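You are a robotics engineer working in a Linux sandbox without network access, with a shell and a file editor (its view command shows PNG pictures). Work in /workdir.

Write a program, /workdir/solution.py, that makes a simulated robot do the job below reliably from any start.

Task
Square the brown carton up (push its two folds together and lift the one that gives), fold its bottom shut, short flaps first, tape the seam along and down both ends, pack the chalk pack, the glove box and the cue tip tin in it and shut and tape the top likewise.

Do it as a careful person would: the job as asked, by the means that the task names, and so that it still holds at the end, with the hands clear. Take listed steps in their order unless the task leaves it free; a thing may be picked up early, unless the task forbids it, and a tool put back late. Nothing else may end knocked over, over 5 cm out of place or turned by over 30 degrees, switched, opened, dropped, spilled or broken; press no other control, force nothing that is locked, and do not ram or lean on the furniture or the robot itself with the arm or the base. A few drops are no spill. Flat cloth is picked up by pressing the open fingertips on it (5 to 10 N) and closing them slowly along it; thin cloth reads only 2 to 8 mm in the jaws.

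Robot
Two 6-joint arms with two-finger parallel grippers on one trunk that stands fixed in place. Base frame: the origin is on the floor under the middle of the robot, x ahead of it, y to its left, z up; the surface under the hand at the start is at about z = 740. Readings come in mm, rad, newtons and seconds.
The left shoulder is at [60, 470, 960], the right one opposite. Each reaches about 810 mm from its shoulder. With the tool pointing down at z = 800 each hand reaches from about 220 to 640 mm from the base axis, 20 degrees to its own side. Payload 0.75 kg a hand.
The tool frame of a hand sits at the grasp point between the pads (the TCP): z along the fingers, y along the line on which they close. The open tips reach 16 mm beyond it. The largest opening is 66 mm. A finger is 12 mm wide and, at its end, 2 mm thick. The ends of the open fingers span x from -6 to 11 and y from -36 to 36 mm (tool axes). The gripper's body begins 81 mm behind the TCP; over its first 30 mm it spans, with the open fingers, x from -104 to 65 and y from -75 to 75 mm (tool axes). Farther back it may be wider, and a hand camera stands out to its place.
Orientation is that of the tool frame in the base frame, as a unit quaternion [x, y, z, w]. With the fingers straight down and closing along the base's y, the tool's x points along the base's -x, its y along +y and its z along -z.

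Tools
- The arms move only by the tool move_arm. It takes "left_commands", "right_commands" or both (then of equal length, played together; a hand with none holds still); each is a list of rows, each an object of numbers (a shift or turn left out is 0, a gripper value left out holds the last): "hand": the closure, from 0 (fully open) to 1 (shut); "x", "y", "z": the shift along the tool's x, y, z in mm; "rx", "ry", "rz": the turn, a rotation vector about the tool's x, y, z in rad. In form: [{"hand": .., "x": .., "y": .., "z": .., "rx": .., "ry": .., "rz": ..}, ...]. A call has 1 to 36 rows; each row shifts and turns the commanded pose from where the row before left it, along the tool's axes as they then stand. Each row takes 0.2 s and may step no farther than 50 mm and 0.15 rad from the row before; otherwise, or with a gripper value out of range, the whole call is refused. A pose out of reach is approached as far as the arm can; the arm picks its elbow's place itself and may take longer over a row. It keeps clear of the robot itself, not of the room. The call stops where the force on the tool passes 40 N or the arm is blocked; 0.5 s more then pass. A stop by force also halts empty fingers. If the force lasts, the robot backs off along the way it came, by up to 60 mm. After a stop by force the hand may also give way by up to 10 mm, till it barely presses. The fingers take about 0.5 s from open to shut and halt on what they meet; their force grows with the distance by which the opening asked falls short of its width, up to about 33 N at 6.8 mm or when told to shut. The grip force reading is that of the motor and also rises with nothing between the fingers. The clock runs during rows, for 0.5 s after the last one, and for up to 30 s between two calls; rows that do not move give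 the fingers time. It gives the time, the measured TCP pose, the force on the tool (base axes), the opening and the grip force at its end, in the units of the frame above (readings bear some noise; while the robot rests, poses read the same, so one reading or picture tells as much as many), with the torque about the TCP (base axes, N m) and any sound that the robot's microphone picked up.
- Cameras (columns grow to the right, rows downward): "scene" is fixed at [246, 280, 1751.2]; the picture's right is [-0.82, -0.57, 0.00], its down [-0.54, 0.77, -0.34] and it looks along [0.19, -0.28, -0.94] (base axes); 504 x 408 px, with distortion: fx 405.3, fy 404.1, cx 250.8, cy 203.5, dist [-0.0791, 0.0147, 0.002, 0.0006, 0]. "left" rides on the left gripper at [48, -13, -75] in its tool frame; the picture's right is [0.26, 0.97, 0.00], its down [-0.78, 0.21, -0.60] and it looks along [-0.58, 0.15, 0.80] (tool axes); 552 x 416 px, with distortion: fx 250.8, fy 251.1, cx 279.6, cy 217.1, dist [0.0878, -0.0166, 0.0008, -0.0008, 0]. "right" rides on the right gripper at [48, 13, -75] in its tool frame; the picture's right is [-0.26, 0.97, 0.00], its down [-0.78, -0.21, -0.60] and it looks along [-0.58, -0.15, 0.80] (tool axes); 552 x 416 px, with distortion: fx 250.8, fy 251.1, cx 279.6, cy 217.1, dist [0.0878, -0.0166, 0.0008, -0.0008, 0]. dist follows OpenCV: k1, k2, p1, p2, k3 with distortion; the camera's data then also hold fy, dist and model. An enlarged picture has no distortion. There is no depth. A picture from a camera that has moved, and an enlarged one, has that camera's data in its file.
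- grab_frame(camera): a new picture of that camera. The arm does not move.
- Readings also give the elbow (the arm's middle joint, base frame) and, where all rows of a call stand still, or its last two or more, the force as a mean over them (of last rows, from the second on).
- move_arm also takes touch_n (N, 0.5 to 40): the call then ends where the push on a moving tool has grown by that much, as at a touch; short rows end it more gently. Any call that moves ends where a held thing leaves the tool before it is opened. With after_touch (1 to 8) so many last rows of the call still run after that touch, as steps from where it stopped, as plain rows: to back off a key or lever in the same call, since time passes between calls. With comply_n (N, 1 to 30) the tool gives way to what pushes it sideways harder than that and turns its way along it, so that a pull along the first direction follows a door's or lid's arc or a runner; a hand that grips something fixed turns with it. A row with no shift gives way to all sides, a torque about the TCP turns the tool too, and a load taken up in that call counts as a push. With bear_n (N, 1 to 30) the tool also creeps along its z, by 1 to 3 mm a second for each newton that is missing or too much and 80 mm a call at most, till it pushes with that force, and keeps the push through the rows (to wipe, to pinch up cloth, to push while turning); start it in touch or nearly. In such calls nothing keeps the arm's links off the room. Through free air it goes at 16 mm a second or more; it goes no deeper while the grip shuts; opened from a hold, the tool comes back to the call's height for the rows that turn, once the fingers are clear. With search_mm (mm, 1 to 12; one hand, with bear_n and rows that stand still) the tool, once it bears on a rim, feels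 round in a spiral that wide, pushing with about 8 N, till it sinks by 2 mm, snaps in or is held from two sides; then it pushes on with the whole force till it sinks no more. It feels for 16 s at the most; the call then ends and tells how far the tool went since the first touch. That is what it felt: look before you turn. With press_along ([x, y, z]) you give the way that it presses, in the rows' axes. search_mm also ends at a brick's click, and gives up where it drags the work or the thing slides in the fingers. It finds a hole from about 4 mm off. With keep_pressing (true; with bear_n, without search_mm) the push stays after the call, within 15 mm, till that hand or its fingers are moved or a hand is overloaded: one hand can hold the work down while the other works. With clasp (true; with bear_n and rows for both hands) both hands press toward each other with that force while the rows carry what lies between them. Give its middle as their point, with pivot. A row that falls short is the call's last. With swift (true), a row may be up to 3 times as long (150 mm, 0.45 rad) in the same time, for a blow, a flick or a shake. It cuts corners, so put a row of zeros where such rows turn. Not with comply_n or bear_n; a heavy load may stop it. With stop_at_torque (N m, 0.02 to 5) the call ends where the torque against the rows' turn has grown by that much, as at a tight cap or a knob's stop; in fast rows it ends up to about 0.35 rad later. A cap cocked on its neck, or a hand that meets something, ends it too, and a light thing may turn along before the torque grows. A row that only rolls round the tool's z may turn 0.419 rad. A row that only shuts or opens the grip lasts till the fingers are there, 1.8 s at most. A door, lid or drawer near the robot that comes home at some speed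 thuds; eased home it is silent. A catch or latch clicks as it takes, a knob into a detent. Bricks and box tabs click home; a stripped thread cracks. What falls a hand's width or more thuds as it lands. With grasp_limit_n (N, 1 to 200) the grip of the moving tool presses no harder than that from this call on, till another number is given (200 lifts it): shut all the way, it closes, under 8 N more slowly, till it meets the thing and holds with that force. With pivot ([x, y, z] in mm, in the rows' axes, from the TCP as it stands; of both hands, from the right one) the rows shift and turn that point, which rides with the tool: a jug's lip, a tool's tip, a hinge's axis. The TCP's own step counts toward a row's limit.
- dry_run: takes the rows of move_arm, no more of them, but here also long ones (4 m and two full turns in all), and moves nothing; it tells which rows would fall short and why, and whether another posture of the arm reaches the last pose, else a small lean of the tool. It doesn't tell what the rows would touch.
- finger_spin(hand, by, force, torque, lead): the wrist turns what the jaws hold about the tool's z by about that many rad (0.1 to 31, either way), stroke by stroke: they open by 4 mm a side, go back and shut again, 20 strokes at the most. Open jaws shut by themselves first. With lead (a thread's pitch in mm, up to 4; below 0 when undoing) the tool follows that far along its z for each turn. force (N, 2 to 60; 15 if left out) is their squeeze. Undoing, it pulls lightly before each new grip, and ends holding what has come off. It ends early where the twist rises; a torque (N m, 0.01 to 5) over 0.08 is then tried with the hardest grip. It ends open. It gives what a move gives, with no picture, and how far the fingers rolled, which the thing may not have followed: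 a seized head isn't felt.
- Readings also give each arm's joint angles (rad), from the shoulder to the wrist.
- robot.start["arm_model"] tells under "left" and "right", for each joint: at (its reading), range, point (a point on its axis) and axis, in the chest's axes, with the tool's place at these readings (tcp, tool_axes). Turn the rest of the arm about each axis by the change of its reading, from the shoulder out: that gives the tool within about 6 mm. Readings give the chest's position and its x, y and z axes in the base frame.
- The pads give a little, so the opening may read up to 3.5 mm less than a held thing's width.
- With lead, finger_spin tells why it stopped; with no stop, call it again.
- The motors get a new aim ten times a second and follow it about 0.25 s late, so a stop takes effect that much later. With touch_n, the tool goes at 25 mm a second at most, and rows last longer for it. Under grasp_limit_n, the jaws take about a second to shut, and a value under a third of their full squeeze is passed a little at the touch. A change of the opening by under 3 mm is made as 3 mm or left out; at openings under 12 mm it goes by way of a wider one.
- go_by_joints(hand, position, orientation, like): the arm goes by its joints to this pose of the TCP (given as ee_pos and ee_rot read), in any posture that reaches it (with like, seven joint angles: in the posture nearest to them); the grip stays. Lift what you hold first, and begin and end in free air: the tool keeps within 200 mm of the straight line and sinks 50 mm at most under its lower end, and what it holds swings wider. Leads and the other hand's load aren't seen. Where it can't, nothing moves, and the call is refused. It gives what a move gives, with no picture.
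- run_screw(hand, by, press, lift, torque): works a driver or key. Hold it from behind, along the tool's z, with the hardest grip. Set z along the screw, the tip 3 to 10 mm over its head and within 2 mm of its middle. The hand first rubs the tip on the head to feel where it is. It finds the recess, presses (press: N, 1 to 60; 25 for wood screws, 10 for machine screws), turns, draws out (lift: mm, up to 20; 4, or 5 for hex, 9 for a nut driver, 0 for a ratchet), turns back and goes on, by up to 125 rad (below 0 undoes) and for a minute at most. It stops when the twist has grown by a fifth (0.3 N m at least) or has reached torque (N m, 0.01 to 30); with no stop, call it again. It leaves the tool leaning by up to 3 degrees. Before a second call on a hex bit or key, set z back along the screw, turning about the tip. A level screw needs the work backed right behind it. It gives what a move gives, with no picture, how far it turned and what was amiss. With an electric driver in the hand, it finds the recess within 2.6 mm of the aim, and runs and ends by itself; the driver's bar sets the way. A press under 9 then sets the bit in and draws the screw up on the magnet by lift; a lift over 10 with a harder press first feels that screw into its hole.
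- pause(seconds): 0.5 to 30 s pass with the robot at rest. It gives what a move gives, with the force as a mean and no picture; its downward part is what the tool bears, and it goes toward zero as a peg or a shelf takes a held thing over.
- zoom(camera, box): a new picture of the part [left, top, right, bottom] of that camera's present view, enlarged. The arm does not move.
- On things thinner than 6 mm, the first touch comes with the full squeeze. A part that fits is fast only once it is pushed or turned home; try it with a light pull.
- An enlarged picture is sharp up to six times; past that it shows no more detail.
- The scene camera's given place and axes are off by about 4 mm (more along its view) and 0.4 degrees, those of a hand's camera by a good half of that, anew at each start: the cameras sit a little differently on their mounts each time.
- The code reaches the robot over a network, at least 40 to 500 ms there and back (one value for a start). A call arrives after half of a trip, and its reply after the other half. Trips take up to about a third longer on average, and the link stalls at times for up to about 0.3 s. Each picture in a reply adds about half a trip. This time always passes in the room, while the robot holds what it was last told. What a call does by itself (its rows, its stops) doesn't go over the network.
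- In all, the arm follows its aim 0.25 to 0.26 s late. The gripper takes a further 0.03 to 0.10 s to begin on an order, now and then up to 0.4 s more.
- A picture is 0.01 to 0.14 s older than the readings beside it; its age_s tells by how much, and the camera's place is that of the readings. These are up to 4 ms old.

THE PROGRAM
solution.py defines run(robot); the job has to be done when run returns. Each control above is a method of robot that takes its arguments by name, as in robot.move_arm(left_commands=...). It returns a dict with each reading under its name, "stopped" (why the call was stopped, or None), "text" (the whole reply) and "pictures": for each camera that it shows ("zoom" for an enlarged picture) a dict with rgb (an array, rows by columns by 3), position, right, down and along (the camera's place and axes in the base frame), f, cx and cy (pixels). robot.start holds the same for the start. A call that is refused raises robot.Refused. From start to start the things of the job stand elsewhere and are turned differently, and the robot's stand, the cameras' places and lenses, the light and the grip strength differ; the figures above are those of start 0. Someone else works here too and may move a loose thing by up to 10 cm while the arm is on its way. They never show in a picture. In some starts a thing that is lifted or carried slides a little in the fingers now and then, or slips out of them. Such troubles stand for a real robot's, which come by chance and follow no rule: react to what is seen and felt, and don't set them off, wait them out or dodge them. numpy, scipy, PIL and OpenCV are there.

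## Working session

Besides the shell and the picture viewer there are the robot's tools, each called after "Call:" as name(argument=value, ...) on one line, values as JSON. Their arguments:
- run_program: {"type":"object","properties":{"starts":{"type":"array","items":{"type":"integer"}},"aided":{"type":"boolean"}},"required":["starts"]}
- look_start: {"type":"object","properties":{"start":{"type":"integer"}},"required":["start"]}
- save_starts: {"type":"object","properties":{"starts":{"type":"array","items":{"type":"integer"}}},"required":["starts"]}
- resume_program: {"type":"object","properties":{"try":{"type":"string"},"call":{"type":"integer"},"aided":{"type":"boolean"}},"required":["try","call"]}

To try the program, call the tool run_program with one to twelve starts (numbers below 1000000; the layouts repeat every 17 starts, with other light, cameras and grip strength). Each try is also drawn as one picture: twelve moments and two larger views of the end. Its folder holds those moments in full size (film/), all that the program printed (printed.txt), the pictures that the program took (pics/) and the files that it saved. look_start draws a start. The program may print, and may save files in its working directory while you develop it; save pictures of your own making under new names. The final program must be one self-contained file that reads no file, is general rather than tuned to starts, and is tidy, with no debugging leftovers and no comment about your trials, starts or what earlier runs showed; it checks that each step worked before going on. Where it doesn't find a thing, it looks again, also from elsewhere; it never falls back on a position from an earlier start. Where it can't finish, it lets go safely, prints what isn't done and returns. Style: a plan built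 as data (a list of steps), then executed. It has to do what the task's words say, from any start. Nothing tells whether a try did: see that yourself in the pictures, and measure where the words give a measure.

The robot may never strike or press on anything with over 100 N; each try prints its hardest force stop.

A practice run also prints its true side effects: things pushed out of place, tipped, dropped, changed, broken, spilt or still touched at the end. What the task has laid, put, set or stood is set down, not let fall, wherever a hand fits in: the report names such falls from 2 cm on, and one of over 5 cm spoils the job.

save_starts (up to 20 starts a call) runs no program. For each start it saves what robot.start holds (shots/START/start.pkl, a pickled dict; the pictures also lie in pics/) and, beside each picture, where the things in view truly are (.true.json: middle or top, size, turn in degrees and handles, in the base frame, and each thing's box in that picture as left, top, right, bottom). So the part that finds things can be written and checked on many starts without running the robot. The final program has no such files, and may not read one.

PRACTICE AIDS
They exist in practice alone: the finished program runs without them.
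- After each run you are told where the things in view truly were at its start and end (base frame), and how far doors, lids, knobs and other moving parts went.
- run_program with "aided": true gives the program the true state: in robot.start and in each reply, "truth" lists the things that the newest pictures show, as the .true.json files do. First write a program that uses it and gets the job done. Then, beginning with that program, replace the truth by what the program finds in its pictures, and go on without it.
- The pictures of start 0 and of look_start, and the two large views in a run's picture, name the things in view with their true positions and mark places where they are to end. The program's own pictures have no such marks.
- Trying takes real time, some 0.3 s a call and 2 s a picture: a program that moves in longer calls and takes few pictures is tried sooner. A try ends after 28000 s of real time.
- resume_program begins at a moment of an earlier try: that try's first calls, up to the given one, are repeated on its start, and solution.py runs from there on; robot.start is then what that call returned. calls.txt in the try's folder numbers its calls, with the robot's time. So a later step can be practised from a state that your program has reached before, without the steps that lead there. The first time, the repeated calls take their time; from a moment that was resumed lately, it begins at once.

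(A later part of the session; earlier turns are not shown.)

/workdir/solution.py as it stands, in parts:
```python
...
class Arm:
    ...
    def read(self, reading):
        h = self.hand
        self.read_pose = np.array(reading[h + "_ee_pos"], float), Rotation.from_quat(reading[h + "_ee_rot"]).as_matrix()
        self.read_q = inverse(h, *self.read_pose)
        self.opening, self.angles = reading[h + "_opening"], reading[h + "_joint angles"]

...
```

View /tmp/m.png

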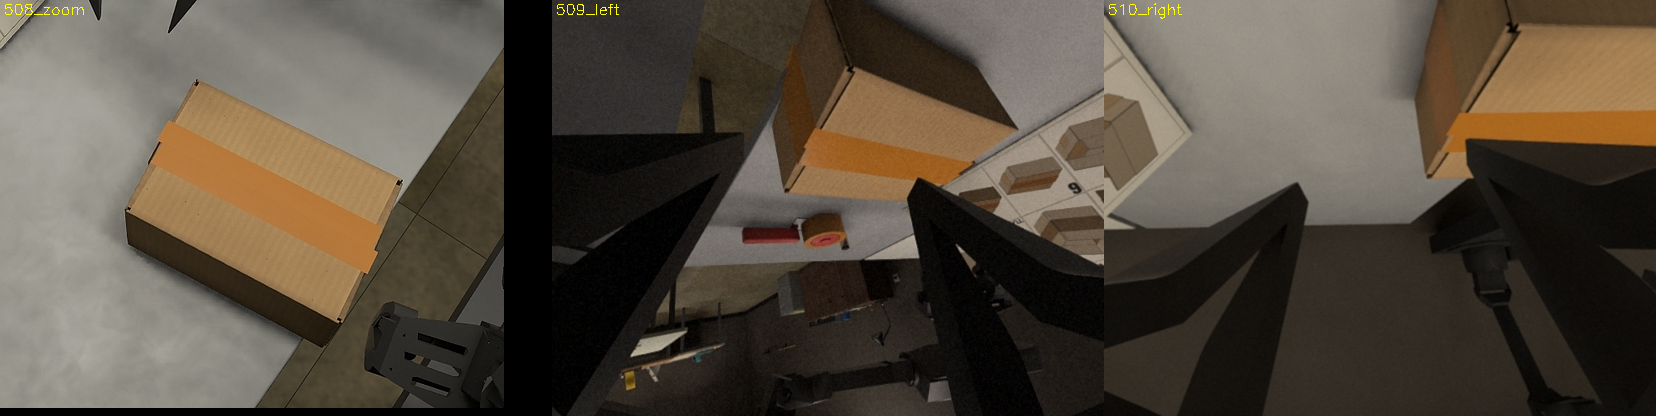

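```bash
cd /workdir; cat src/p2_see.py
```

```text
# ---------------------------------------------------------------- shapes

class Boxes:
    """A shape made of boxes: their centres, their axes (as rows) and their half sizes."""

    CORNERS = np.array([[i, j, k] for i in (-1, 1) for j in (-1, 1) for k in (-1, 1)], float)

    def __init__(self, centres, axes, halves):
        self.centres, self.axes, self.halves = (np.asarray(v, float) for v in (centres, axes, halves))

    @classmethod
    def of(cls, parts):
        return cls(*zip(*parts))

    def placed(self, R, origin):
        return Boxes(self.centres @ R.T + origin, self.axes @ R.T, self.halves)

    def corners(self):
        return self.centres[:, None] + (self.CORNERS * self.halves[:, None]) @ self.axes

    def distance(self, points):
        local = np.abs(np.einsum("bij,nbj->nbi", self.axes, points[:, None] - self.centres)) - self.halves
        return float((np.linalg.norm(np.maximum(local, 0), axis=2) + np.minimum(local.max(2), 0)).min())

    def without(self, box):
        return Boxes(*(np.delete(v, box, 0) for v in (self.centres, self.axes, self.halves)))

    def hit_by(self, origin, rays, reach=np.inf):
        start = np.einsum("bij,bj->bi", self.axes, origin - self.centres)
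        step = (rays @ self.axes.reshape(-1, 3).T).reshape(len(rays), len(start), 3) + 1e-12
        a, b = (-self.halves - start) / step, (self.halves - start) / step
        return (np.minimum(np.maximum(a, b).min(2), reach) > np.maximum(np.minimum(a, b).max(2), 0)).any(1)

    def marks(self, spacing):
        """Points along the edges, as the box, the axis of the edge and the place in the box."""
        found = []
        for b, half in enumerate(self.halves):
            for k in np.nonzero(half > 3.5)[0]:
                n = max(2, int(2 * half[k] / spacing))
                for t in ((np.arange(n) + 0.5) / n * 2 - 1) * (half[k] - 2):
                    for s1, s2 in ((1, 1), (1, -1), (-1, 1), (-1, -1)):
                        place = half.copy()
                        place[k], place[k - 1], place[k - 2] = t, s1 * half[k - 1], s2 * half[k - 2]
                        found.append((b, k, place))
        return [np.array(v) for v in zip(*found)]

    def points(self, box, place):
        return self.centres[box] + np.einsum("ni,nij->nj", place, self.axes[box])


def block(centre, size):
    return [(centre, np.eye(3), np.array(size) / 2)]


def drum(centre, radius, height, n=8):
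    half = [radius, radius * np.tan(np.pi / 2 / n), height / 2]
    return [(centre, about_z(np.pi * k / n), half) for k in range(n)]


LENGTH, WIDTH, BOARD, FLAP = 220.0, 150.0, 3.5, 76.0
LONG_CREASE, SHORT_CREASE = 50.75, 46.5


def tube(skew, lower=(0, 0, 0, 0), upper=(0, 0, 0, 0)):
    """The carton round its middle, its length along x; flaps count from -y, +x, +y, -x, inward positive."""
    a, b = X * LENGTH / 2, heading(180 - skew) * WIDTH / 2
    parts = []
    for i, (middle, along) in enumerate(((-b, a), (a, b), (b, -a), (-a, -b))):
        d = unit(along)
        out = cross(d, Z)
        middle = middle + out * BOARD / 2
        crease, half_flap = (SHORT_CREASE, 72.0) if i % 2 else (LONG_CREASE, 107.2)
        parts.append((middle, [d, out, Z], [norm(along) + 0.4, BOARD / 2, crease]))
        for end, angle in ((-Z, lower[i]), (Z, upper[i])):
            u = end * cos(angle) - out * sin(angle)
            parts.append((middle + end * crease + u * FLAP / 2, [d, cross(u, d), u], [half_flap, BOARD / 2, FLAP / 2]))
    return Boxes.of(parts)


LYING, INVERTED, UPRIGHT = "lying", "inverted", "upright"
MIDDLE = {INVERTED: 126.25, UPRIGHT: 52.5}


@dataclass
class Carton:
    """The carton's stance, pose, skew and upper flaps.

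    Lying, the pose is that of the wall it lies on, with the open ends along the heading;
    else it is that of its middle, with the seam along the heading.
    """
    stance: str
    pose: np.ndarray
    skew: float = 90.0
    flaps: tuple = (0, 0, 0, 0)
    taped: bool = False

    @property
    def axes(self):
        return heading(self.pose[2]), heading(self.pose[2] + 90)

    @property
    def crease(self):
        return TABLE + MIDDLE[self.stance] + LONG_CREASE

    def point(self, along, across, z):
        ahead, left = self.axes
        return np.array([self.pose[0], self.pose[1], z]) + ahead * along + left * across

    def local(self, point):
        return np.array([(point - self.point(0, 0, 0)) @ axis for axis in self.axes])

    def numbers(self):
        return np.array([*self.pose, self.skew, *self.flaps], float)

    def given(self, numbers):
        return replace(self, pose=np.array(numbers[:3]), skew=numbers[3], flaps=tuple(numbers[4:]))

    def shape(self):
        if self.stance == LYING:
            middle = Z * BOARD + (Z * sin(self.skew) - Y * cos(self.skew)) * WIDTH / 2
            return on_table(tube(self.skew).placed(np.column_stack([Y, Z, X]), middle), self.pose)
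        lower = (90 if self.stance == UPRIGHT else 0,) * 4
        return on_table(tube(self.skew, lower, self.flaps).placed(np.eye(3), Z * MIDDLE[self.stance]), self.pose)


GUN_MIDDLE = 28.5
HANDLE = np.array([-76.0, -17, GUN_MIDDLE])
UPTURNED_SAG = 9.0
ROLL_MIDDLE, ROLL_RADIUS = np.array([36, 9, GUN_MIDDLE]), 53.5
TAPE_ROLL = drum(ROLL_MIDDLE, ROLL_RADIUS, 48)


def gun_handle(length):
    """So much of the rounded handle as lies next to the roll."""
    middle = (-24 - length / 2, -17, GUN_MIDDLE)
    return block(middle, (length, 24, 24)) + block(middle, (length - 2, 18, 30))


def upturned(parts):
    """Parts of the gun turned over about the line on which the fingers close on its handle, which then sinks."""
    return Boxes.of(parts).placed(np.eye(3), -HANDLE).placed(turn(Y * 184.5), HANDLE - Z * UPTURNED_SAG)


def on_edge(parts):
    """Parts of the gun standing on its roll and the handle's tail, the roll over the origin."""
    return Boxes.of(parts).placed(np.eye(3), -ROLL_MIDDLE).placed(turn(-Y * 20.6) @ turn(-X * 90), Z * ROLL_RADIUS)


# Each colour is one or more ranges: middle hue, half their width and least saturation.
CARD = ((30.5, 7.5, 0.32),)
RED = ((2, 9, 0.3),)
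WARM = ((15, 27, 0.25),)
ORANGE = ((17.5, 5.5, 0.38), (21, 6, 0.79))
GREEN = ((130, 30, 0.28),)
BLUE = ((218, 22, 0.28),)

Kind = namedtuple("Kind", "colour shape size period")
CHALK, GLOVE, TIN = "chalk pack", "glove box", "cue tip tin"
GUN, UPTURNED_GUN, GUN_ON_EDGE = "tape gun", "upturned tape gun", "tape gun on edge"
KINDS = {
    CHALK: Kind(BLUE, Boxes.of(block((0, 0, 13), (96, 49, 26))), (96, 49, 26), 180),
    GLOVE: Kind(GREEN, Boxes.of(block((0, 0, 16), (80, 44, 32))), (80, 44, 32), 180),
    TIN: Kind(ORANGE, Boxes.of(drum((0, 0, 20), 25.3, 8, 6)), (51, 51, 24), 0),
    GUN: Kind(WARM, Boxes.of(TAPE_ROLL + gun_handle(129)), (307, 125, 58), 360),
    UPTURNED_GUN: Kind(WARM, upturned(TAPE_ROLL + gun_handle(129)), (307, 125, 58), 360),
    GUN_ON_EDGE: Kind(WARM, on_edge(TAPE_ROLL + gun_handle(129)), (280, 58, 160), 360),
}
# The tape roll's colour is too like the card's to search by, so the gun is sought by what shows of its red hub and handle.
SOUGHT = {
    **KINDS,
    GUN: Kind(RED, Boxes.of(drum((36, 9, 50), 38, 6) + gun_handle(129)), (240, 76, 58), 360),
    UPTURNED_GUN: Kind(RED, upturned(block((-101, -17, GUN_MIDDLE), (102, 23, 24)) + block((36, 33, 5), (46, 22, 4))), (240, 60, 58), 360),
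    GUN_ON_EDGE: Kind(RED, on_edge(gun_handle(129)), (129, 60, 50), 360),
}


def on_table(shape, pose):
    return shape.placed(turn(Z * pose[2]), [pose[0], pose[1], TABLE])


# ---------------------------------------------------------------- seeing

def ramp(v):
    return np.clip(v, 0, 1)


def tint(rgb, colour):
    """How surely, from 0 to 1, white-balanced pixels are of a colour."""
    hue, saturation, value = np.moveaxis(cv2.cvtColor(rgb, cv2.COLOR_RGB2HSV), -1, 0)
    depth = np.max([np.minimum((half - np.abs(wrap(hue - middle))) / 2, (saturation - least) / 0.08)
                    for middle, half, least in colour], 0)
    return ramp(depth + 0.5) * ramp((value - 0.22) / 0.12)


def table_grey(rgb):
    rgb = rgb[::2, ::2].reshape(-1, 3) + 2.0
    grey = (np.ptp(np.log(rgb), axis=1) < 0.16) & (rgb.mean(1) > 65)
    return np.median(rgb[grey], 0) if grey.sum() > 1500 else None


Match = namedtuple("Match", "box place ray normal pixel")


class View:
    """A picture, undistorted and white-balanced, with the place of its camera."""

    def __init__(self, camera, picture, white, joints):
        self.camera, self.joints = camera, joints
        self.f, self.centre = picture["f"], np.array([picture["cx"], picture["cy"]])
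        rgb = np.ascontiguousarray(picture["rgb"])
        if picture.get("dist") is not None:
            given, wanted = (np.array([[self.f, 0, self.centre[0]], [0, fy, self.centre[1]], [0, 0, 1]])
                             for fy in (picture.get("fy", self.f), self.f))
            rgb = cv2.undistort(rgb, given, np.array(picture["dist"], float), None, wanted)
        self.rgb = (cv2.GaussianBlur(rgb.astype(np.float32), (0, 0), 0.5) + 2) / np.float32(white)
        self.size = np.array(rgb.shape[1::-1])
        u, _, v = np.linalg.svd(np.column_stack([picture["right"], picture["down"], picture["along"]]))
        self.given = self.C, self.R = np.array(picture["position"], float), u @ v
        self.dusk = 0.38
        self.votes = {}

    def lit(self, rgb):
        """Pixels darker than `dusk` may be the robot, so they say nothing about what is behind."""
        return ramp((rgb.mean(-1) - self.dusk) / 0.12)

    def corrected(self, trim):
        """The camera's true place, from six numbers for its mount and six for its arm's joints."""
        C, R = self.given
        if self.joints is None:
            return C + trim[:3], turn(trim[3:6]) @ R
        p0, R0 = forward(self.camera, self.joints)
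        p1, R1 = forward(self.camera, self.joints + np.radians(trim[6:]))
        return p1 + R1 @ (R0.T @ (C - p0) + trim[:3]), R1 @ turn(trim[3:6]) @ R0.T @ R

    def pixels(self, rays):
        return np.clip(self.centre + self.f * rays[..., :2] / np.maximum(rays[..., 2:], 1e-3), -8000, 8000)

    def project(self, points):
        return self.pixels((points - self.C) @ self.R)

    def sample(self, pixels):
        return cv2.remap(self.rgb, pixels.astype(np.float32), None, cv2.INTER_LINEAR, borderValue=(0.01,) * 3)

    def blank(self, shape):
        """Darkens a shape's outline, so that it says nothing about what it may hide."""
        for box in self.project(shape.corners()).astype(np.int32):
            hull = cv2.convexHull(box)
            cv2.fillConvexPoly(self.rgb, hull, (0.01,) * 3)
            cv2.polylines(self.rgb, [hull], True, (0.01,) * 3, 7)

    def vote(self, colour):
        """Per pixel: for the colour (1), against it (-1) or silent (0)."""
        if colour not in self.votes:
            own = cv2.morphologyEx(tint(self.rgb, colour), cv2.MORPH_CLOSE, np.ones((3, 3)))
            self.votes[colour] = own - (1 - own) * self.lit(self.rgb)
        return self.votes[colour]

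    def cover(self, corners, colour):
        """The votes within a shape's outline and the outline's area, both in square mm."""
        rays = (corners - self.C) @ self.R
        pixels = self.pixels(rays)
        low = np.clip(pixels.min((0, 1)), 0, self.size).astype(int)
        high = np.clip(pixels.max((0, 1)) + 2, 0, self.size).astype(int)
        if (high <= low).any():
            return np.zeros(2)
        mask = np.zeros((high - low)[::-1], np.uint8)
        for box in np.round((pixels - low) * 8).astype(np.int32):
            cv2.fillConvexPoly(mask, cv2.convexHull(box), 1, shift=3)
        area = cv2.countNonZero(mask) * (max(rays[..., 2].mean(), 50) / self.f) ** 2
        return area * np.array([cv2.mean(self.vote(colour)[low[1]:high[1], low[0]:high[0]], mask)[0], 1])

    def blobs(self, colour, height, least):
        """Where patches of a colour would lie if they were at that height."""
        _, _, stats, middles = cv2.connectedComponentsWithStats((self.vote(colour) > 0.5).astype(np.uint8))
        for area, middle in zip(stats[1:, 4], middles[1:]):
            ray = self.R @ np.append((middle - self.centre) / self.f, 1)
            depth = (height - self.C[2]) / min(ray[2], -1e-3)
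            if area > 12 and area * (depth / self.f) ** 2 > least:
                yield self.C + ray * depth

    def contrast(self, points, directions):
        """How plainly, from 0 to 1, the picture shows an edge of the given direction at each point."""
        pixels = self.project(points)
        along = self.project(points + directions) - pixels
        along /= np.linalg.norm(along, axis=1)[:, None] + 1e-9
        across = along[:, ::-1] * [-1, 1]
        rows = [np.log(0.06 + self.sample(pixels[:, None] + along[:, None] * s + across[:, None] * np.arange(-3, 4)[:, None]))
                for s in (-3, 0, 3)]
        steps = np.array([row[:, 2:] - row[:, :-2] for row in rows])
        steady = np.linalg.norm(steps.mean(0), axis=2) - 1.5 * np.linalg.norm(steps.std(0), axis=2)
        return ramp(steady.max(1) / 0.1)

    def match(self, shape, marks, colour, reach, camera):
        """Finds the picture's colour edges within so many pixels of the shape's outline."""
        (box, axis, place), (C, R) = marks, camera
        ray = shape.points(box, place) - C
        ray /= np.linalg.norm(ray, axis=1)[:, None]
        normal = np.cross(ray, shape.axes[box, axis])
        slant, pixels = np.linalg.norm(normal, axis=1), self.pixels(ray @ R)
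        k = np.nonzero((slant > 0.3) & (pixels > 4).all(1) & (pixels < self.size - 5).all(1))[0]
        ray, normal = ray[k], normal[k] / slant[k, None]
        ahead, behind = (shape.hit_by(C, ray + s / self.f * normal) for s in (0.15, -0.15))
        normal[ahead] *= -1
        k, ray, normal = (v[ahead != behind] for v in (k, ray, normal))
        bold = shape.hit_by(C, ray - 4 / self.f * normal) & ~shape.hit_by(C, ray + 5 / self.f * normal)
        k, ray, normal = k[bold], ray[bold] @ R, normal[bold] @ R
        pixel = ray[:, 2] ** 1.5 / self.f
        if not len(k):
            return Match(box[k], place[k], ray, normal, pixel)
        t = np.arange(-reach - 4, reach + 4.1, 0.5)
        rgb = self.sample(self.pixels(ray[:, None] + normal[:, None] * (t * pixel[:, None])[..., None]))
        own = tint(rgb, colour)
        inside, outside = (np.cumsum(np.pad(v, ((0, 0), (1, 0))), 1) for v in (own, (1 - own) * self.lit(rgb)))
        j = np.arange(8, len(t) - 8)
        clear = (inside[:, j - 1] - inside[:, j - 8]) * (outside[:, j + 9] - outside[:, j + 2]) / 49
        best = (clear * (1 - 0.25 * (t[j] / reach) ** 2)).argmax(1)
        rows = np.arange(len(k))
        across = (rgb - rgb.mean(2, keepdims=True))[rows[:, None], j[best][:, None] + np.arange(-7, 8)]
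        fall = np.einsum("nij,nj->ni", across[:, :-1] - across[:, 1:], across[:, :4].mean(1) - across[:, -4:].mean(1))
        fall = np.maximum(fall, 0) ** 2 + 1e-12
        shift = t[j[best]] + fall @ np.arange(-3.25, 3.5, 0.5) / fall.sum(1)
        ray = ray + normal * (shift * pixel)[:, None]
        good = clear[rows, best] > 0.55
        return Match(box[k][good], place[k][good], ray[good], normal[good], pixel[good])


def misfit(camera, shape, match):
    """How many pixels the shape's outline lies outside the matched edges."""
    ray = (shape.points(match.box, match.place) - camera[0]) @ camera[1]
    return ((ray / np.linalg.norm(ray, axis=1)[:, None] - match.ray) * match.normal).sum(1) / match.pixel


def least_squares(residuals, x, prior, spread, scale, rounds):
    """Robust Gauss-Newton with a Gaussian prior; gives the estimate and its standard deviations."""
    stiffness = np.diag((2 * scale / np.asarray(spread, float)) ** 2)
    for _ in range(rounds):
        r = residuals(x)
        J = np.column_stack([(residuals(x + 1e-3 * e) - r) / 1e-3 for e in np.eye(len(x))])
        w = 1 / (1 + (r / scale) ** 2)
        H = J.T @ (J * w[:, None]) + stiffness
        x = x - np.linalg.solve(H, J.T @ (w * r) + stiffness @ (x - prior))
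    return x, 2 * scale * np.sqrt(np.diag(np.linalg.inv(H)))


def cover(views, shape, colour):
    corners = shape.corners()
    return sum(view.cover(corners, colour) for view in views)


def climb(views, build, colour, x, steps, halvings):
    """Pattern search for the parameters whose outlines hold most of the colour and least else."""
    x, steps = np.array(x, float), np.array(steps, float)
    best = cover(views, build(x), colour)[0]
    for _ in range(halvings):
        for _ in range(12):
            before = best
            for move in np.diag(steps)[steps > 0]:
                for trial in (x + move, x - move):
                    score = cover(views, build(trial), colour)[0]
                    if score > best + 1:
                        x, best = trial, score
                        break
            if best == before:
                break
        steps /= 2
    return x, best


Fit = namedtuple("Fit", "x doubt edges share matches")


def refine(views, build, colour, x, spread, reaches=(8, 4, 3), spacing=9, nudge=0.25):
    """Fits the parameters to the colour edges; counts the edges that agree and their share of those found.

    Each camera may turn a little as well, since none is placed exactly.
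    """
    n, build = len(x), lru_cache(2)(build)
    prior = x = np.concatenate([x, np.zeros(2 * len(views))])
    spread = np.concatenate([spread, np.full(2 * len(views), nudge)])
    marks = build(tuple(x[:n])).marks(spacing)

    def cameras(trial):
        return [(view.C, view.R @ turn([*angles, 0])) for view, angles in zip(views, trial[n:].reshape(-1, 2))]

    def residuals(trial):
        shape = build(tuple(trial[:n]))
        return np.concatenate([misfit(camera, shape, match) for camera, match in zip(cameras(trial), matches)])

    for reach in reaches:
        matches = [view.match(build(tuple(x[:n])), marks, colour, reach, camera) for view, camera in zip(views, cameras(x))]
        x, doubt = least_squares(residuals, x, prior, spread, reach / 5, 3)
    agree = np.abs(residuals(x)) < 1.5
    return Fit(x[:n], doubt[:n], int(agree.sum()), agree.sum() / max(1, len(agree)), matches)


def search(views, kind, guess):
    """The rough poses at which a kind of thing explains much of its colour in the views that show any, the best first."""
    anchor = kind.shape.centres[0] * [1, 1, 0]
    shape = kind.shape.placed(np.eye(3), -anchor)

    def build(x):
        return on_table(shape, x)

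    seeds, showing = [], []
    for view in views:
        blobs = [p for p in view.blobs(kind.colour, TABLE + 0.8 * kind.size[2], 0.15 * kind.size[1] ** 2)
                 if 200 < p[0] < 800 and abs(p[1]) < 800]
        showing += [view] * bool(blobs)
        for p in blobs:
            seeds += [p] * all(norm(p - s) > 30 for s in seeds)
    starts = [(p[0], p[1], yaw) for p in seeds for yaw in range(0, max(kind.period, 1), 60)]
    starts += [guess + turn(Z * guess[2]) @ anchor] if seeds and guess is not None else []
    steps = np.array([kind.size[1] / 4, kind.size[1] / 4, 16 * bool(kind.period)])
    peaks, poses = sorted((climb(showing, build, kind.colour, s, steps, 3) for s in starts), key=lambda peak: -peak[1]), []
    for x, score in peaks:
        if not poses or score > 0.5 * peaks[0][1] and len(poses) < 2 and abs(wrap(x[2] - poses[0][2], kind.period or 1)) > 120:
            x, _ = climb(showing, build, kind.colour, x, steps / 4, 3)
            poses.append(x - turn(Z * x[2]) @ anchor)
    return poses


Sighting = namedtuple("Sighting", "merit name pose")


def sightings(views, name, guess):
    """The poses (x, y, yaw) at which a loose thing's outline fits the views."""
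    kind, sought = KINDS[name], SOUGHT[name]
    for x in search(views, sought, guess):
        fit = refine(views, lambda x: on_table(kind.shape, x), kind.colour, x, (10, 10, 10 if kind.period else 0.01), spacing=4)
        seen = max(view.cover(on_table(sought.shape, fit.x).corners(), sought.colour)[0] for view in views)
        whole = len({box for match in fit.matches for box in match.box}) / len(kind.shape.centres)
        if fit.edges >= 15 and fit.share >= 0.6 and fit.doubt.max() <= 4 and seen >= 0.3 * sought.size[1] ** 2 and whole >= 0.5:
            yield Sighting(fit.edges * seen, name, np.array([fit.x[0], fit.x[1], wrap(fit.x[2], kind.period or 360)]))


def find_thing(views, names, guesses):
    """The best sighting of a thing that may lie in any of the ways named, or None."""
    found = [sighting for name in names for sighting in sightings(views, name, guesses.get(name))]
    return max(found, key=lambda sighting: sighting.merit, default=None)


def has_moved(views, name, pose):
    """Whether views from close by, which tell little along a long thing, show it away from its pose."""
    kind = KINDS[name]
    shifts = [np.abs((seen - pose) @ turn(Z * pose[2])) for seen in search(views, SOUGHT[name], pose)]
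    return all(along > min(kind.size[0] / 3, 32) or across > 14 or abs(wrap(spin, kind.period or 1)) > 12
               for along, across, spin in shifts)


FLAP_ANGLES = np.arange(-60, 121, 3)
FLAP_RIM = np.array([(a, 1, 0) for a in np.linspace(-0.85, 0.85, 10)]
                    + [(a, b, 0) for a in (-1, 1) for b in np.linspace(-0.4, 0.8, 6)])


def flap_evidence(views, carton, i):
    """For each angle, how well the views show the free edges of an upper flap standing so."""
    box, points, directions = 3 * i + 2, [], []
    for angle in FLAP_ANGLES:
        shape = replace(carton, flaps=(angle,) * 4).shape()
        axes = shape.axes[box][[0, 2, 1]]
        points.append(shape.centres[box] + FLAP_RIM * shape.halves[box][[0, 2, 1]] @ axes)
        directions.append(axes[(FLAP_RIM[:, 1] < 1).astype(int)])
    points, directions, rest = np.vstack(points), np.vstack(directions), carton.shape().without(box)
    votes = sum((view.contrast(points, directions) - 0.3) * ~rest.hit_by(view.C, points - view.C, 0.995) for view in views)
    return votes.reshape(len(FLAP_ANGLES), -1).sum(1)


def with_flaps_seen(views, carton):
    """The carton with each upper flap at the angle that the views support best."""
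    for i in (0, 2) * 2 if min(carton.flaps[0::2]) > 35 else (0, 2, 1, 3) * 2:
        merit = flap_evidence(views, carton, i) - np.minimum(np.abs(FLAP_ANGLES - carton.flaps[i]) / 12, 3)
        carton = replace(carton, flaps=carton.flaps[:i] + (FLAP_ANGLES[merit.argmax()],) + carton.flaps[i + 1:])
    return carton


def find_carton(views, expected):
    """The carton near where and how it is expected, or None."""
    def build(x):
        return expected.given(x).shape()

    standing = expected.stance != LYING
    skew = 0 if standing or expected.skew < 10 else 8
    x, _ = climb(views, build, CARD, expected.numbers(), (20, 20, 8, skew, 0, 0, 0, 0), 5)
    spread = (10, 10, 5, 3 if standing else 0.05 + skew) + (0.01 if expected.taped else 4,) * 4
    fit = refine(views, build, CARD, x, spread)
    if standing and not expected.taped:
        x = with_flaps_seen(views, expected.given(np.r_[fit.x[:4], x[4:]])).numbers()
        fit = refine(views, build, CARD, x, spread[:4] + (1.5,) * 4)
    if fit.edges < 50 or fit.share < 0.7 or fit.doubt[:3].max() > 4.5:
        return None
    return expected.given(fit.x)


def edges_of(view, shape):
    """Matches a shape in a view whose camera is only roughly placed; None if it does not fit well."""
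    def build(x):
        return shape.placed(np.eye(3), np.array(x[:3]) - view.C).placed(turn(x[3:]), view.C)

    fit = refine([view], build, CARD, np.zeros(6), (20, 20, 20, 6, 6, 6), (30, 16, 8, 4, 3))
    return fit.matches[0] if fit.edges >= 50 and fit.share > 0.85 else None


def fit_trims(views, matches, carton):
    """Finds the cameras' mounts, the joints' offsets and the flat carton's pose that explain all edges."""
    arm = [2, 2, 3, 0.25, 0.25, 0.25, 3, 3, 3, 3, 3, 3]
    spread = [50, 50, 10] + [5, 5, 7, 0.5, 0.5, 0.5] + arm + arm
    parts = {"scene": slice(3, 9), "left": slice(9, 21), "right": slice(21, 33)}
    x = prior = np.concatenate([carton.pose, np.zeros(30)])
    flat = replace(carton, pose=ZERO).shape().placed(np.eye(3), -Z * TABLE)

    def residuals(trial):
        shape = on_table(flat, trial)
        return np.concatenate([misfit(v.corrected(trial[parts[v.camera]]), shape, m) for v, m in zip(views, matches)])

    for scale, rounds in ((4, 3), (2, 1), (0.6, 3)):
        x, _ = least_squares(residuals, x, prior, spread, scale, rounds)
    return x[:3], {camera: x[part] for camera, part in parts.items()}, np.median(np.abs(residuals(x)))
```

```bash
cd /workdir; cat src/p*.py > solution.py; wc solution.py; python3 -c "import ast;ast.parse(open('solution.py').read())"; grep -n "truth\|open(\|imwrite\|\.save(" solution.py; sed -n 1,60p solution.py
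```

```text
 2172 12753 98634 solution.py
1388:def pop_open(job, height):
1424:    if not any(pop_open(job, height) for height in (8, 10, 6.5, 9)):
"""Square up a flat carton, fold and tape its bottom, pack three things, fold and tape its top.

Lengths are in mm, forces in N, joint angles in rad and all other angles in degrees.
"""
from collections import namedtuple
from contextlib import suppress
from dataclasses import dataclass, field, replace
from functools import lru_cache
from itertools import product

import cv2
import numpy as np
from scipy.spatial.transform import Rotation

X, Y, Z = np.eye(3)
ZERO = np.zeros(3)
SIDE = {"left": 1, "right": -1}
TABLE = 740.0


class Setback(Exception):
    """A step did not go as it should."""


# ---------------------------------------------------------------- geometry

def cos(degrees):
    return np.cos(np.radians(degrees))


def sin(degrees):
    return np.sin(np.radians(degrees))


def norm(v):
    return float(np.linalg.norm(v))


def unit(v):
    return np.asarray(v, float) / norm(v)


def cross(a, b):
    return np.array([a[1] * b[2] - a[2] * b[1], a[2] * b[0] - a[0] * b[2], a[0] * b[1] - a[1] * b[0]])


def heading(degrees):
    return np.array([cos(degrees), sin(degrees), 0.0])


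def wrap(degrees, period=360):
    return (degrees + period / 2) % period - period / 2


def turn(vector):
    """The rotation by a rotation vector given in degrees."""
    return cv2.Rodrigues(np.radians(np.asarray(vector, float)))[0]


def angle_between(A, B):
```

Call:
run_program(starts=[102,103,104,105,106,107,108,109,110,111,112,113])

```text
start 102: the program ran to its end; ended at 916 s after 510 calls; force stops 0; side effects: none; picture: runs/106_start102/film.png
truly, at the start (base frame, mm): brown carton middle [453.0, -30.0, 742.0], turned -91.0 degrees; chalk pack middle [568.0, 332.0, 753.0], turned 122.0 degrees; brown carton inside top [408.0, -29.0, 818.0], turned -91.0 degrees; glove box middle [475.0, 191.0, 756.0], turned 31.0 degrees; cue tip tin middle [331.0, 147.0, 752.0], turned -173.0 degrees; brown carton back bottom flap middle [361.0, -178.0, 751.0], turned to 0.0 degrees (shut 90.0, open 0.0); brown carton front bottom flap middle [364.0, -28.0, 742.0], turned to 0.0 degrees (shut 90.0, open 0.0); brown carton left bottom flap middle [369.0, 7.0, 748.0], turned to 0.0 degrees (shut 90.0, open 0.0); brown carton back wall middle [450.0, -180.0, 751.0], turned to 178.0 degrees (shut 90.0, open 0.0); brown carton left wall middle [454.0, 5.0, 748.0], turned to 2.0 degrees (shut 90.0, open 0.0); brown carton back top flap middle [539.0, -182.0, 751.0], turned to 0.0 degrees (shut 90.0, open 0.0); brown carton front top flap middle [542.0, -32.0, 742.0], turned to 0.0 degrees (shut 90.0, open 0.0); brown carton left top flap middle [539.0, 3.0, 748.0], turned to 0.0 degrees (shut 90.0, open 0.0); leaflet middle [754.0, -109.0, 873.0], turned -95.0 degrees
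truly, at the end (base frame, mm): brown carton middle [388.0, -198.0, 792.0], turned -175.0 degrees; brown carton front top flap middle [385.0, -160.0, 843.0], turned to 90.3 degrees (shut 90.0, open 0.0); brown carton right top flap middle [304.0, -127.0, 839.0], turned to 90.0 degrees (shut 90.0, open 0.0); brown carton back top flap middle [371.0, -83.0, 843.0], turned to 90.3 degrees (shut 90.0, open 0.0); brown carton left top flap middle [451.0, -116.0, 839.0], turned to 90.2 degrees (shut 90.0, open 0.0); brown carton right wall middle [266.0, -132.0, 792.0], turned to 87.4 degrees (shut 90.0, open 0.0); brown carton back wall middle [367.0, -45.0, 792.0], turned to 92.6 degrees (shut 90.0, open 0.0); brown carton left wall middle [489.0, -111.0, 792.0], turned to 87.4 degrees (shut 90.0, open 0.0)
truly, parts that move: brown carton back bottom flap turns from 90 (shut) to 0 (open) degrees: 0 at the start, 0 to 90.3 on the way, 90 at the end; brown carton front bottom flap turns from 90 (shut) to 0 (open) degrees: 0 at the start, -1.8 to 90.3 on the way, 90 at the end; brown carton left bottom flap turns from 90 (shut) to 0 (open) degrees: 0 at the start, 0 to 149.9 on the way, 89.7 at the end; brown carton back wall turns from 90 (shut) to 0 (open) degrees: 178 at the start, 45 to 178 on the way, 92.6 at the end; brown carton left wall turns from 90 (shut) to 0 (open) degrees: 2 at the start, 2 to 135 on the way, 87.4 at the end; brown carton back top flap turns from 90 (shut) to 0 (open) degrees: 0 at the start, -53 to 90.3 on the way, 90.3 at the end; brown carton front top flap turns from 90 (shut) to 0 (open) degrees: 0 at the start, -51.8 to 90.3 on the way, 90.3 at the end; brown carton left top flap turns from 90 (shut) to 0 (open) degrees: 0 at the start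, 0 to 150.9 on the way, 90.2 at the end
Setback while trying to pack the chalk pack: a move was stopped: stopped in row 8 (left hand): the held thing left the tool; the commanded pose is now the measured one
Setback while trying to pack the cue tip tin: a move was stopped: the left arm cannot reach [324. 240. 814.]
The carton is packed and taped.

start 103: the program ran to its end; ended at 978 s after 435 calls; force stops 0; side effects: none; picture: runs/106_start103/film.png
truly, at the start (base frame, mm): brown carton middle [384.0, -36.0, 742.0], turned -93.0 degrees; chalk pack middle [556.0, 270.0, 753.0], turned -160.0 degrees; brown carton inside top [340.0, -34.0, 818.0], turned -93.0 degrees; glove box middle [427.0, 231.0, 756.0], turned -108.0 degrees; cue tip tin middle [412.0, 334.0, 752.0], turned -95.0 degrees; brown carton left wall middle [386.0, -1.0, 748.0], turned to 2.0 degrees (shut 90.0, open 0.0); brown carton front bottom flap middle [296.0, -32.0, 742.0], turned to 0.0 degrees (shut 90.0, open 0.0); brown carton left bottom flap middle [301.0, 3.0, 748.0], turned to 0.0 degrees (shut 90.0, open 0.0); brown carton back wall middle [378.0, -186.0, 751.0], turned to 178.0 degrees (shut 90.0, open 0.0); brown carton back bottom flap middle [289.0, -182.0, 751.0], turned to 0.0 degrees (shut 90.0, open 0.0); brown carton left top flap middle [471.0, -5.0, 748.0], turned to 0.0 degrees (shut 90.0, open 0.0); brown carton front top flap middle [473.0, -40.0, 742.0], turned to 0.0 degrees (shut 90.0, open 0.0); brown carton back top flap middle [467.0, -190.0, 751.0], turned to 0.0 degrees (shut 90.0, open 0.0)
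truly, at the end (base frame, mm): brown carton middle [369.0, -38.0, 792.0], turned 5.0 degrees; brown carton back top flap middle [386.0, -152.0, 843.0], turned to 90.2 degrees (shut 90.0, open 0.0); brown carton left top flap middle [306.0, -119.0, 839.0], turned to 90.1 degrees (shut 90.0, open 0.0); brown carton front top flap middle [372.0, -76.0, 843.0], turned to 90.3 degrees (shut 90.0, open 0.0); brown carton back wall middle [390.0, -190.0, 792.0], turned to 92.6 degrees (shut 90.0, open 0.0); brown carton right top flap middle [453.0, -108.0, 839.0], turned to 90.2 degrees (shut 90.0, open 0.0); brown carton left wall middle [268.0, -125.0, 792.0], turned to 87.4 degrees (shut 90.0, open 0.0); brown carton right wall middle [490.0, -103.0, 792.0], turned to 87.4 degrees (shut 90.0, open 0.0)
truly, parts that move: brown carton left wall turns from 90 (shut) to 0 (open) degrees: 2 at the start, 2 to 135 on the way, 87.4 at the end; brown carton front bottom flap turns from 90 (shut) to 0 (open) degrees: 0 at the start, -1.8 to 90.3 on the way, 90 at the end; brown carton left bottom flap turns from 90 (shut) to 0 (open) degrees: 0 at the start, 0 to 150.2 on the way, 89.7 at the end; brown carton back wall turns from 90 (shut) to 0 (open) degrees: 178 at the start, 45 to 178 on the way, 92.6 at the end; brown carton back bottom flap turns from 90 (shut) to 0 (open) degrees: 0 at the start, -0.4 to 90.3 on the way, 90 at the end; brown carton left top flap turns from 90 (shut) to 0 (open) degrees: 0 at the start, 0 to 151 on the way, 90.1 at the end; brown carton front top flap turns from 90 (shut) to 0 (open) degrees: 0 at the start, -52.2 to 90.3 on the way, 90.3 at the end; brown carton back top flap turns from 90 (shut) to 0 (open) degrees: 0 at the start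, -47.2 to 90.3 on the way, 90.2 at the end
The carton is packed and taped.

start 104: the program ran to its end; ended at 1355 s after 727 calls; force stops 0; side effects: none; picture: runs/106_start104/film.png
truly, at the start (base frame, mm): brown carton middle [438.0, -87.0, 742.0], turned -85.0 degrees; chalk pack middle [570.0, 246.0, 753.0], turned 94.0 degrees; brown carton inside top [394.0, -91.0, 818.0], turned -85.0 degrees; glove box middle [458.0, 222.0, 756.0], turned 12.0 degrees; cue tip tin middle [424.0, 88.0, 752.0], turned 31.0 degrees; brown carton front bottom flap middle [350.0, -95.0, 742.0], turned to 0.0 degrees (shut 90.0, open 0.0); brown carton left bottom flap middle [351.0, -60.0, 748.0], turned to 0.0 degrees (shut 90.0, open 0.0); brown carton back bottom flap middle [363.0, -245.0, 751.0], turned to 0.0 degrees (shut 90.0, open 0.0); brown carton left wall middle [435.0, -52.0, 748.0], turned to 2.0 degrees (shut 90.0, open 0.0); brown carton back wall middle [452.0, -237.0, 751.0], turned to 178.0 degrees (shut 90.0, open 0.0); brown carton right bottom flap middle [370.0, -279.0, 744.0], turned to -0.0 degrees (shut 90.0, open 0.0); brown carton right wall middle [455.0, -272.0, 744.0], turned to 2.0 degrees (shut 90.0, open 0.0); brown carton left top flap middle [520.0, -45.0, 748.0], turned to 0.0 degrees (shut 90.0, open 0.0); brown carton front top flap middle [527.0, -79.0, 742.0], turned to 0.0 degrees (shut 90.0, open 0.0); brown carton back top flap middle [540.0, -229.0, 751.0], turned to 0.0 degrees (shut 90.0, open 0.0); brown carton right top flap middle [539.0, -264.0, 744.0], turned to -0.0 degrees (shut 90.0, open 0.0)
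truly, at the end (base frame, mm): brown carton middle [370.0, -25.0, 792.0], turned 7.0 degrees; brown carton back top flap middle [390.0, -139.0, 843.0], turned to 90.3 degrees (shut 90.0, open 0.0); brown carton left top flap middle [309.0, -108.0, 839.0], turned to 90.1 degrees (shut 90.0, open 0.0); brown carton front top flap middle [374.0, -63.0, 843.0], turned to 90.3 degrees (shut 90.0, open 0.0); brown carton back wall middle [394.0, -177.0, 792.0], turned to 92.5 degrees (shut 90.0, open 0.0); brown carton right top flap middle [455.0, -94.0, 839.0], turned to 90.2 degrees (shut 90.0, open 0.0); brown carton left wall middle [271.0, -114.0, 792.0], turned to 87.5 degrees (shut 90.0, open 0.0); brown carton back bottom flap middle [390.0, -139.0, 742.0], turned to 90.0 degrees (shut 90.0, open 0.0); brown carton right wall middle [493.0, -88.0, 792.0], turned to 87.5 degrees (shut 90.0, open 0.0)
truly, parts that move: brown carton front bottom flap turns from 90 (shut) to 0 (open) degrees: 0 at the start, -1.6 to 90.3 on the way, 90 at the end; brown carton left bottom flap turns from 90 (shut) to 0 (open) degrees: 0 at the start, 0 to 150.3 on the way, 89.7 at the end; brown carton back bottom flap turns from 90 (shut) to 0 (open) degrees: 0 at the start, -0.6 to 90.3 on the way, 90 at the end; brown carton left wall turns from 90 (shut) to 0 (open) degrees: 2 at the start, 2 to 135 on the way, 87.5 at the end; brown carton back wall turns from 90 (shut) to 0 (open) degrees: 178 at the start, 45 to 178 on the way, 92.5 at the end; brown carton right bottom flap turns from 90 (shut) to 0 (open) degrees: -0 at the start, -0 to 150.3 on the way, 89.7 at the end; brown carton right wall turns from 90 (shut) to 0 (open) degrees: 2 at the start, 2 to 135 on the way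, 87.5 at the end; brown carton left top flap turns from 90 (shut) to 0 (open) degrees: 0 at the start, 0 to 150.7 on the way, 90.1 at the end
Setback while trying to check the top's tape: no tape on the near end
Setback while trying to check the top's tape: the tape has torn on the seam
Setback while trying to check the top's tape: the tape has torn on the seam
Setback while trying to check the top's tape: the tape has torn on the seam
Not done: check the top's tape; have the tape gun back in its place; take the hands clear

start 105: the program ran to its end; ended at 1028 s after 552 calls; force stops 0; side effects: none; picture: runs/106_start105/film.png
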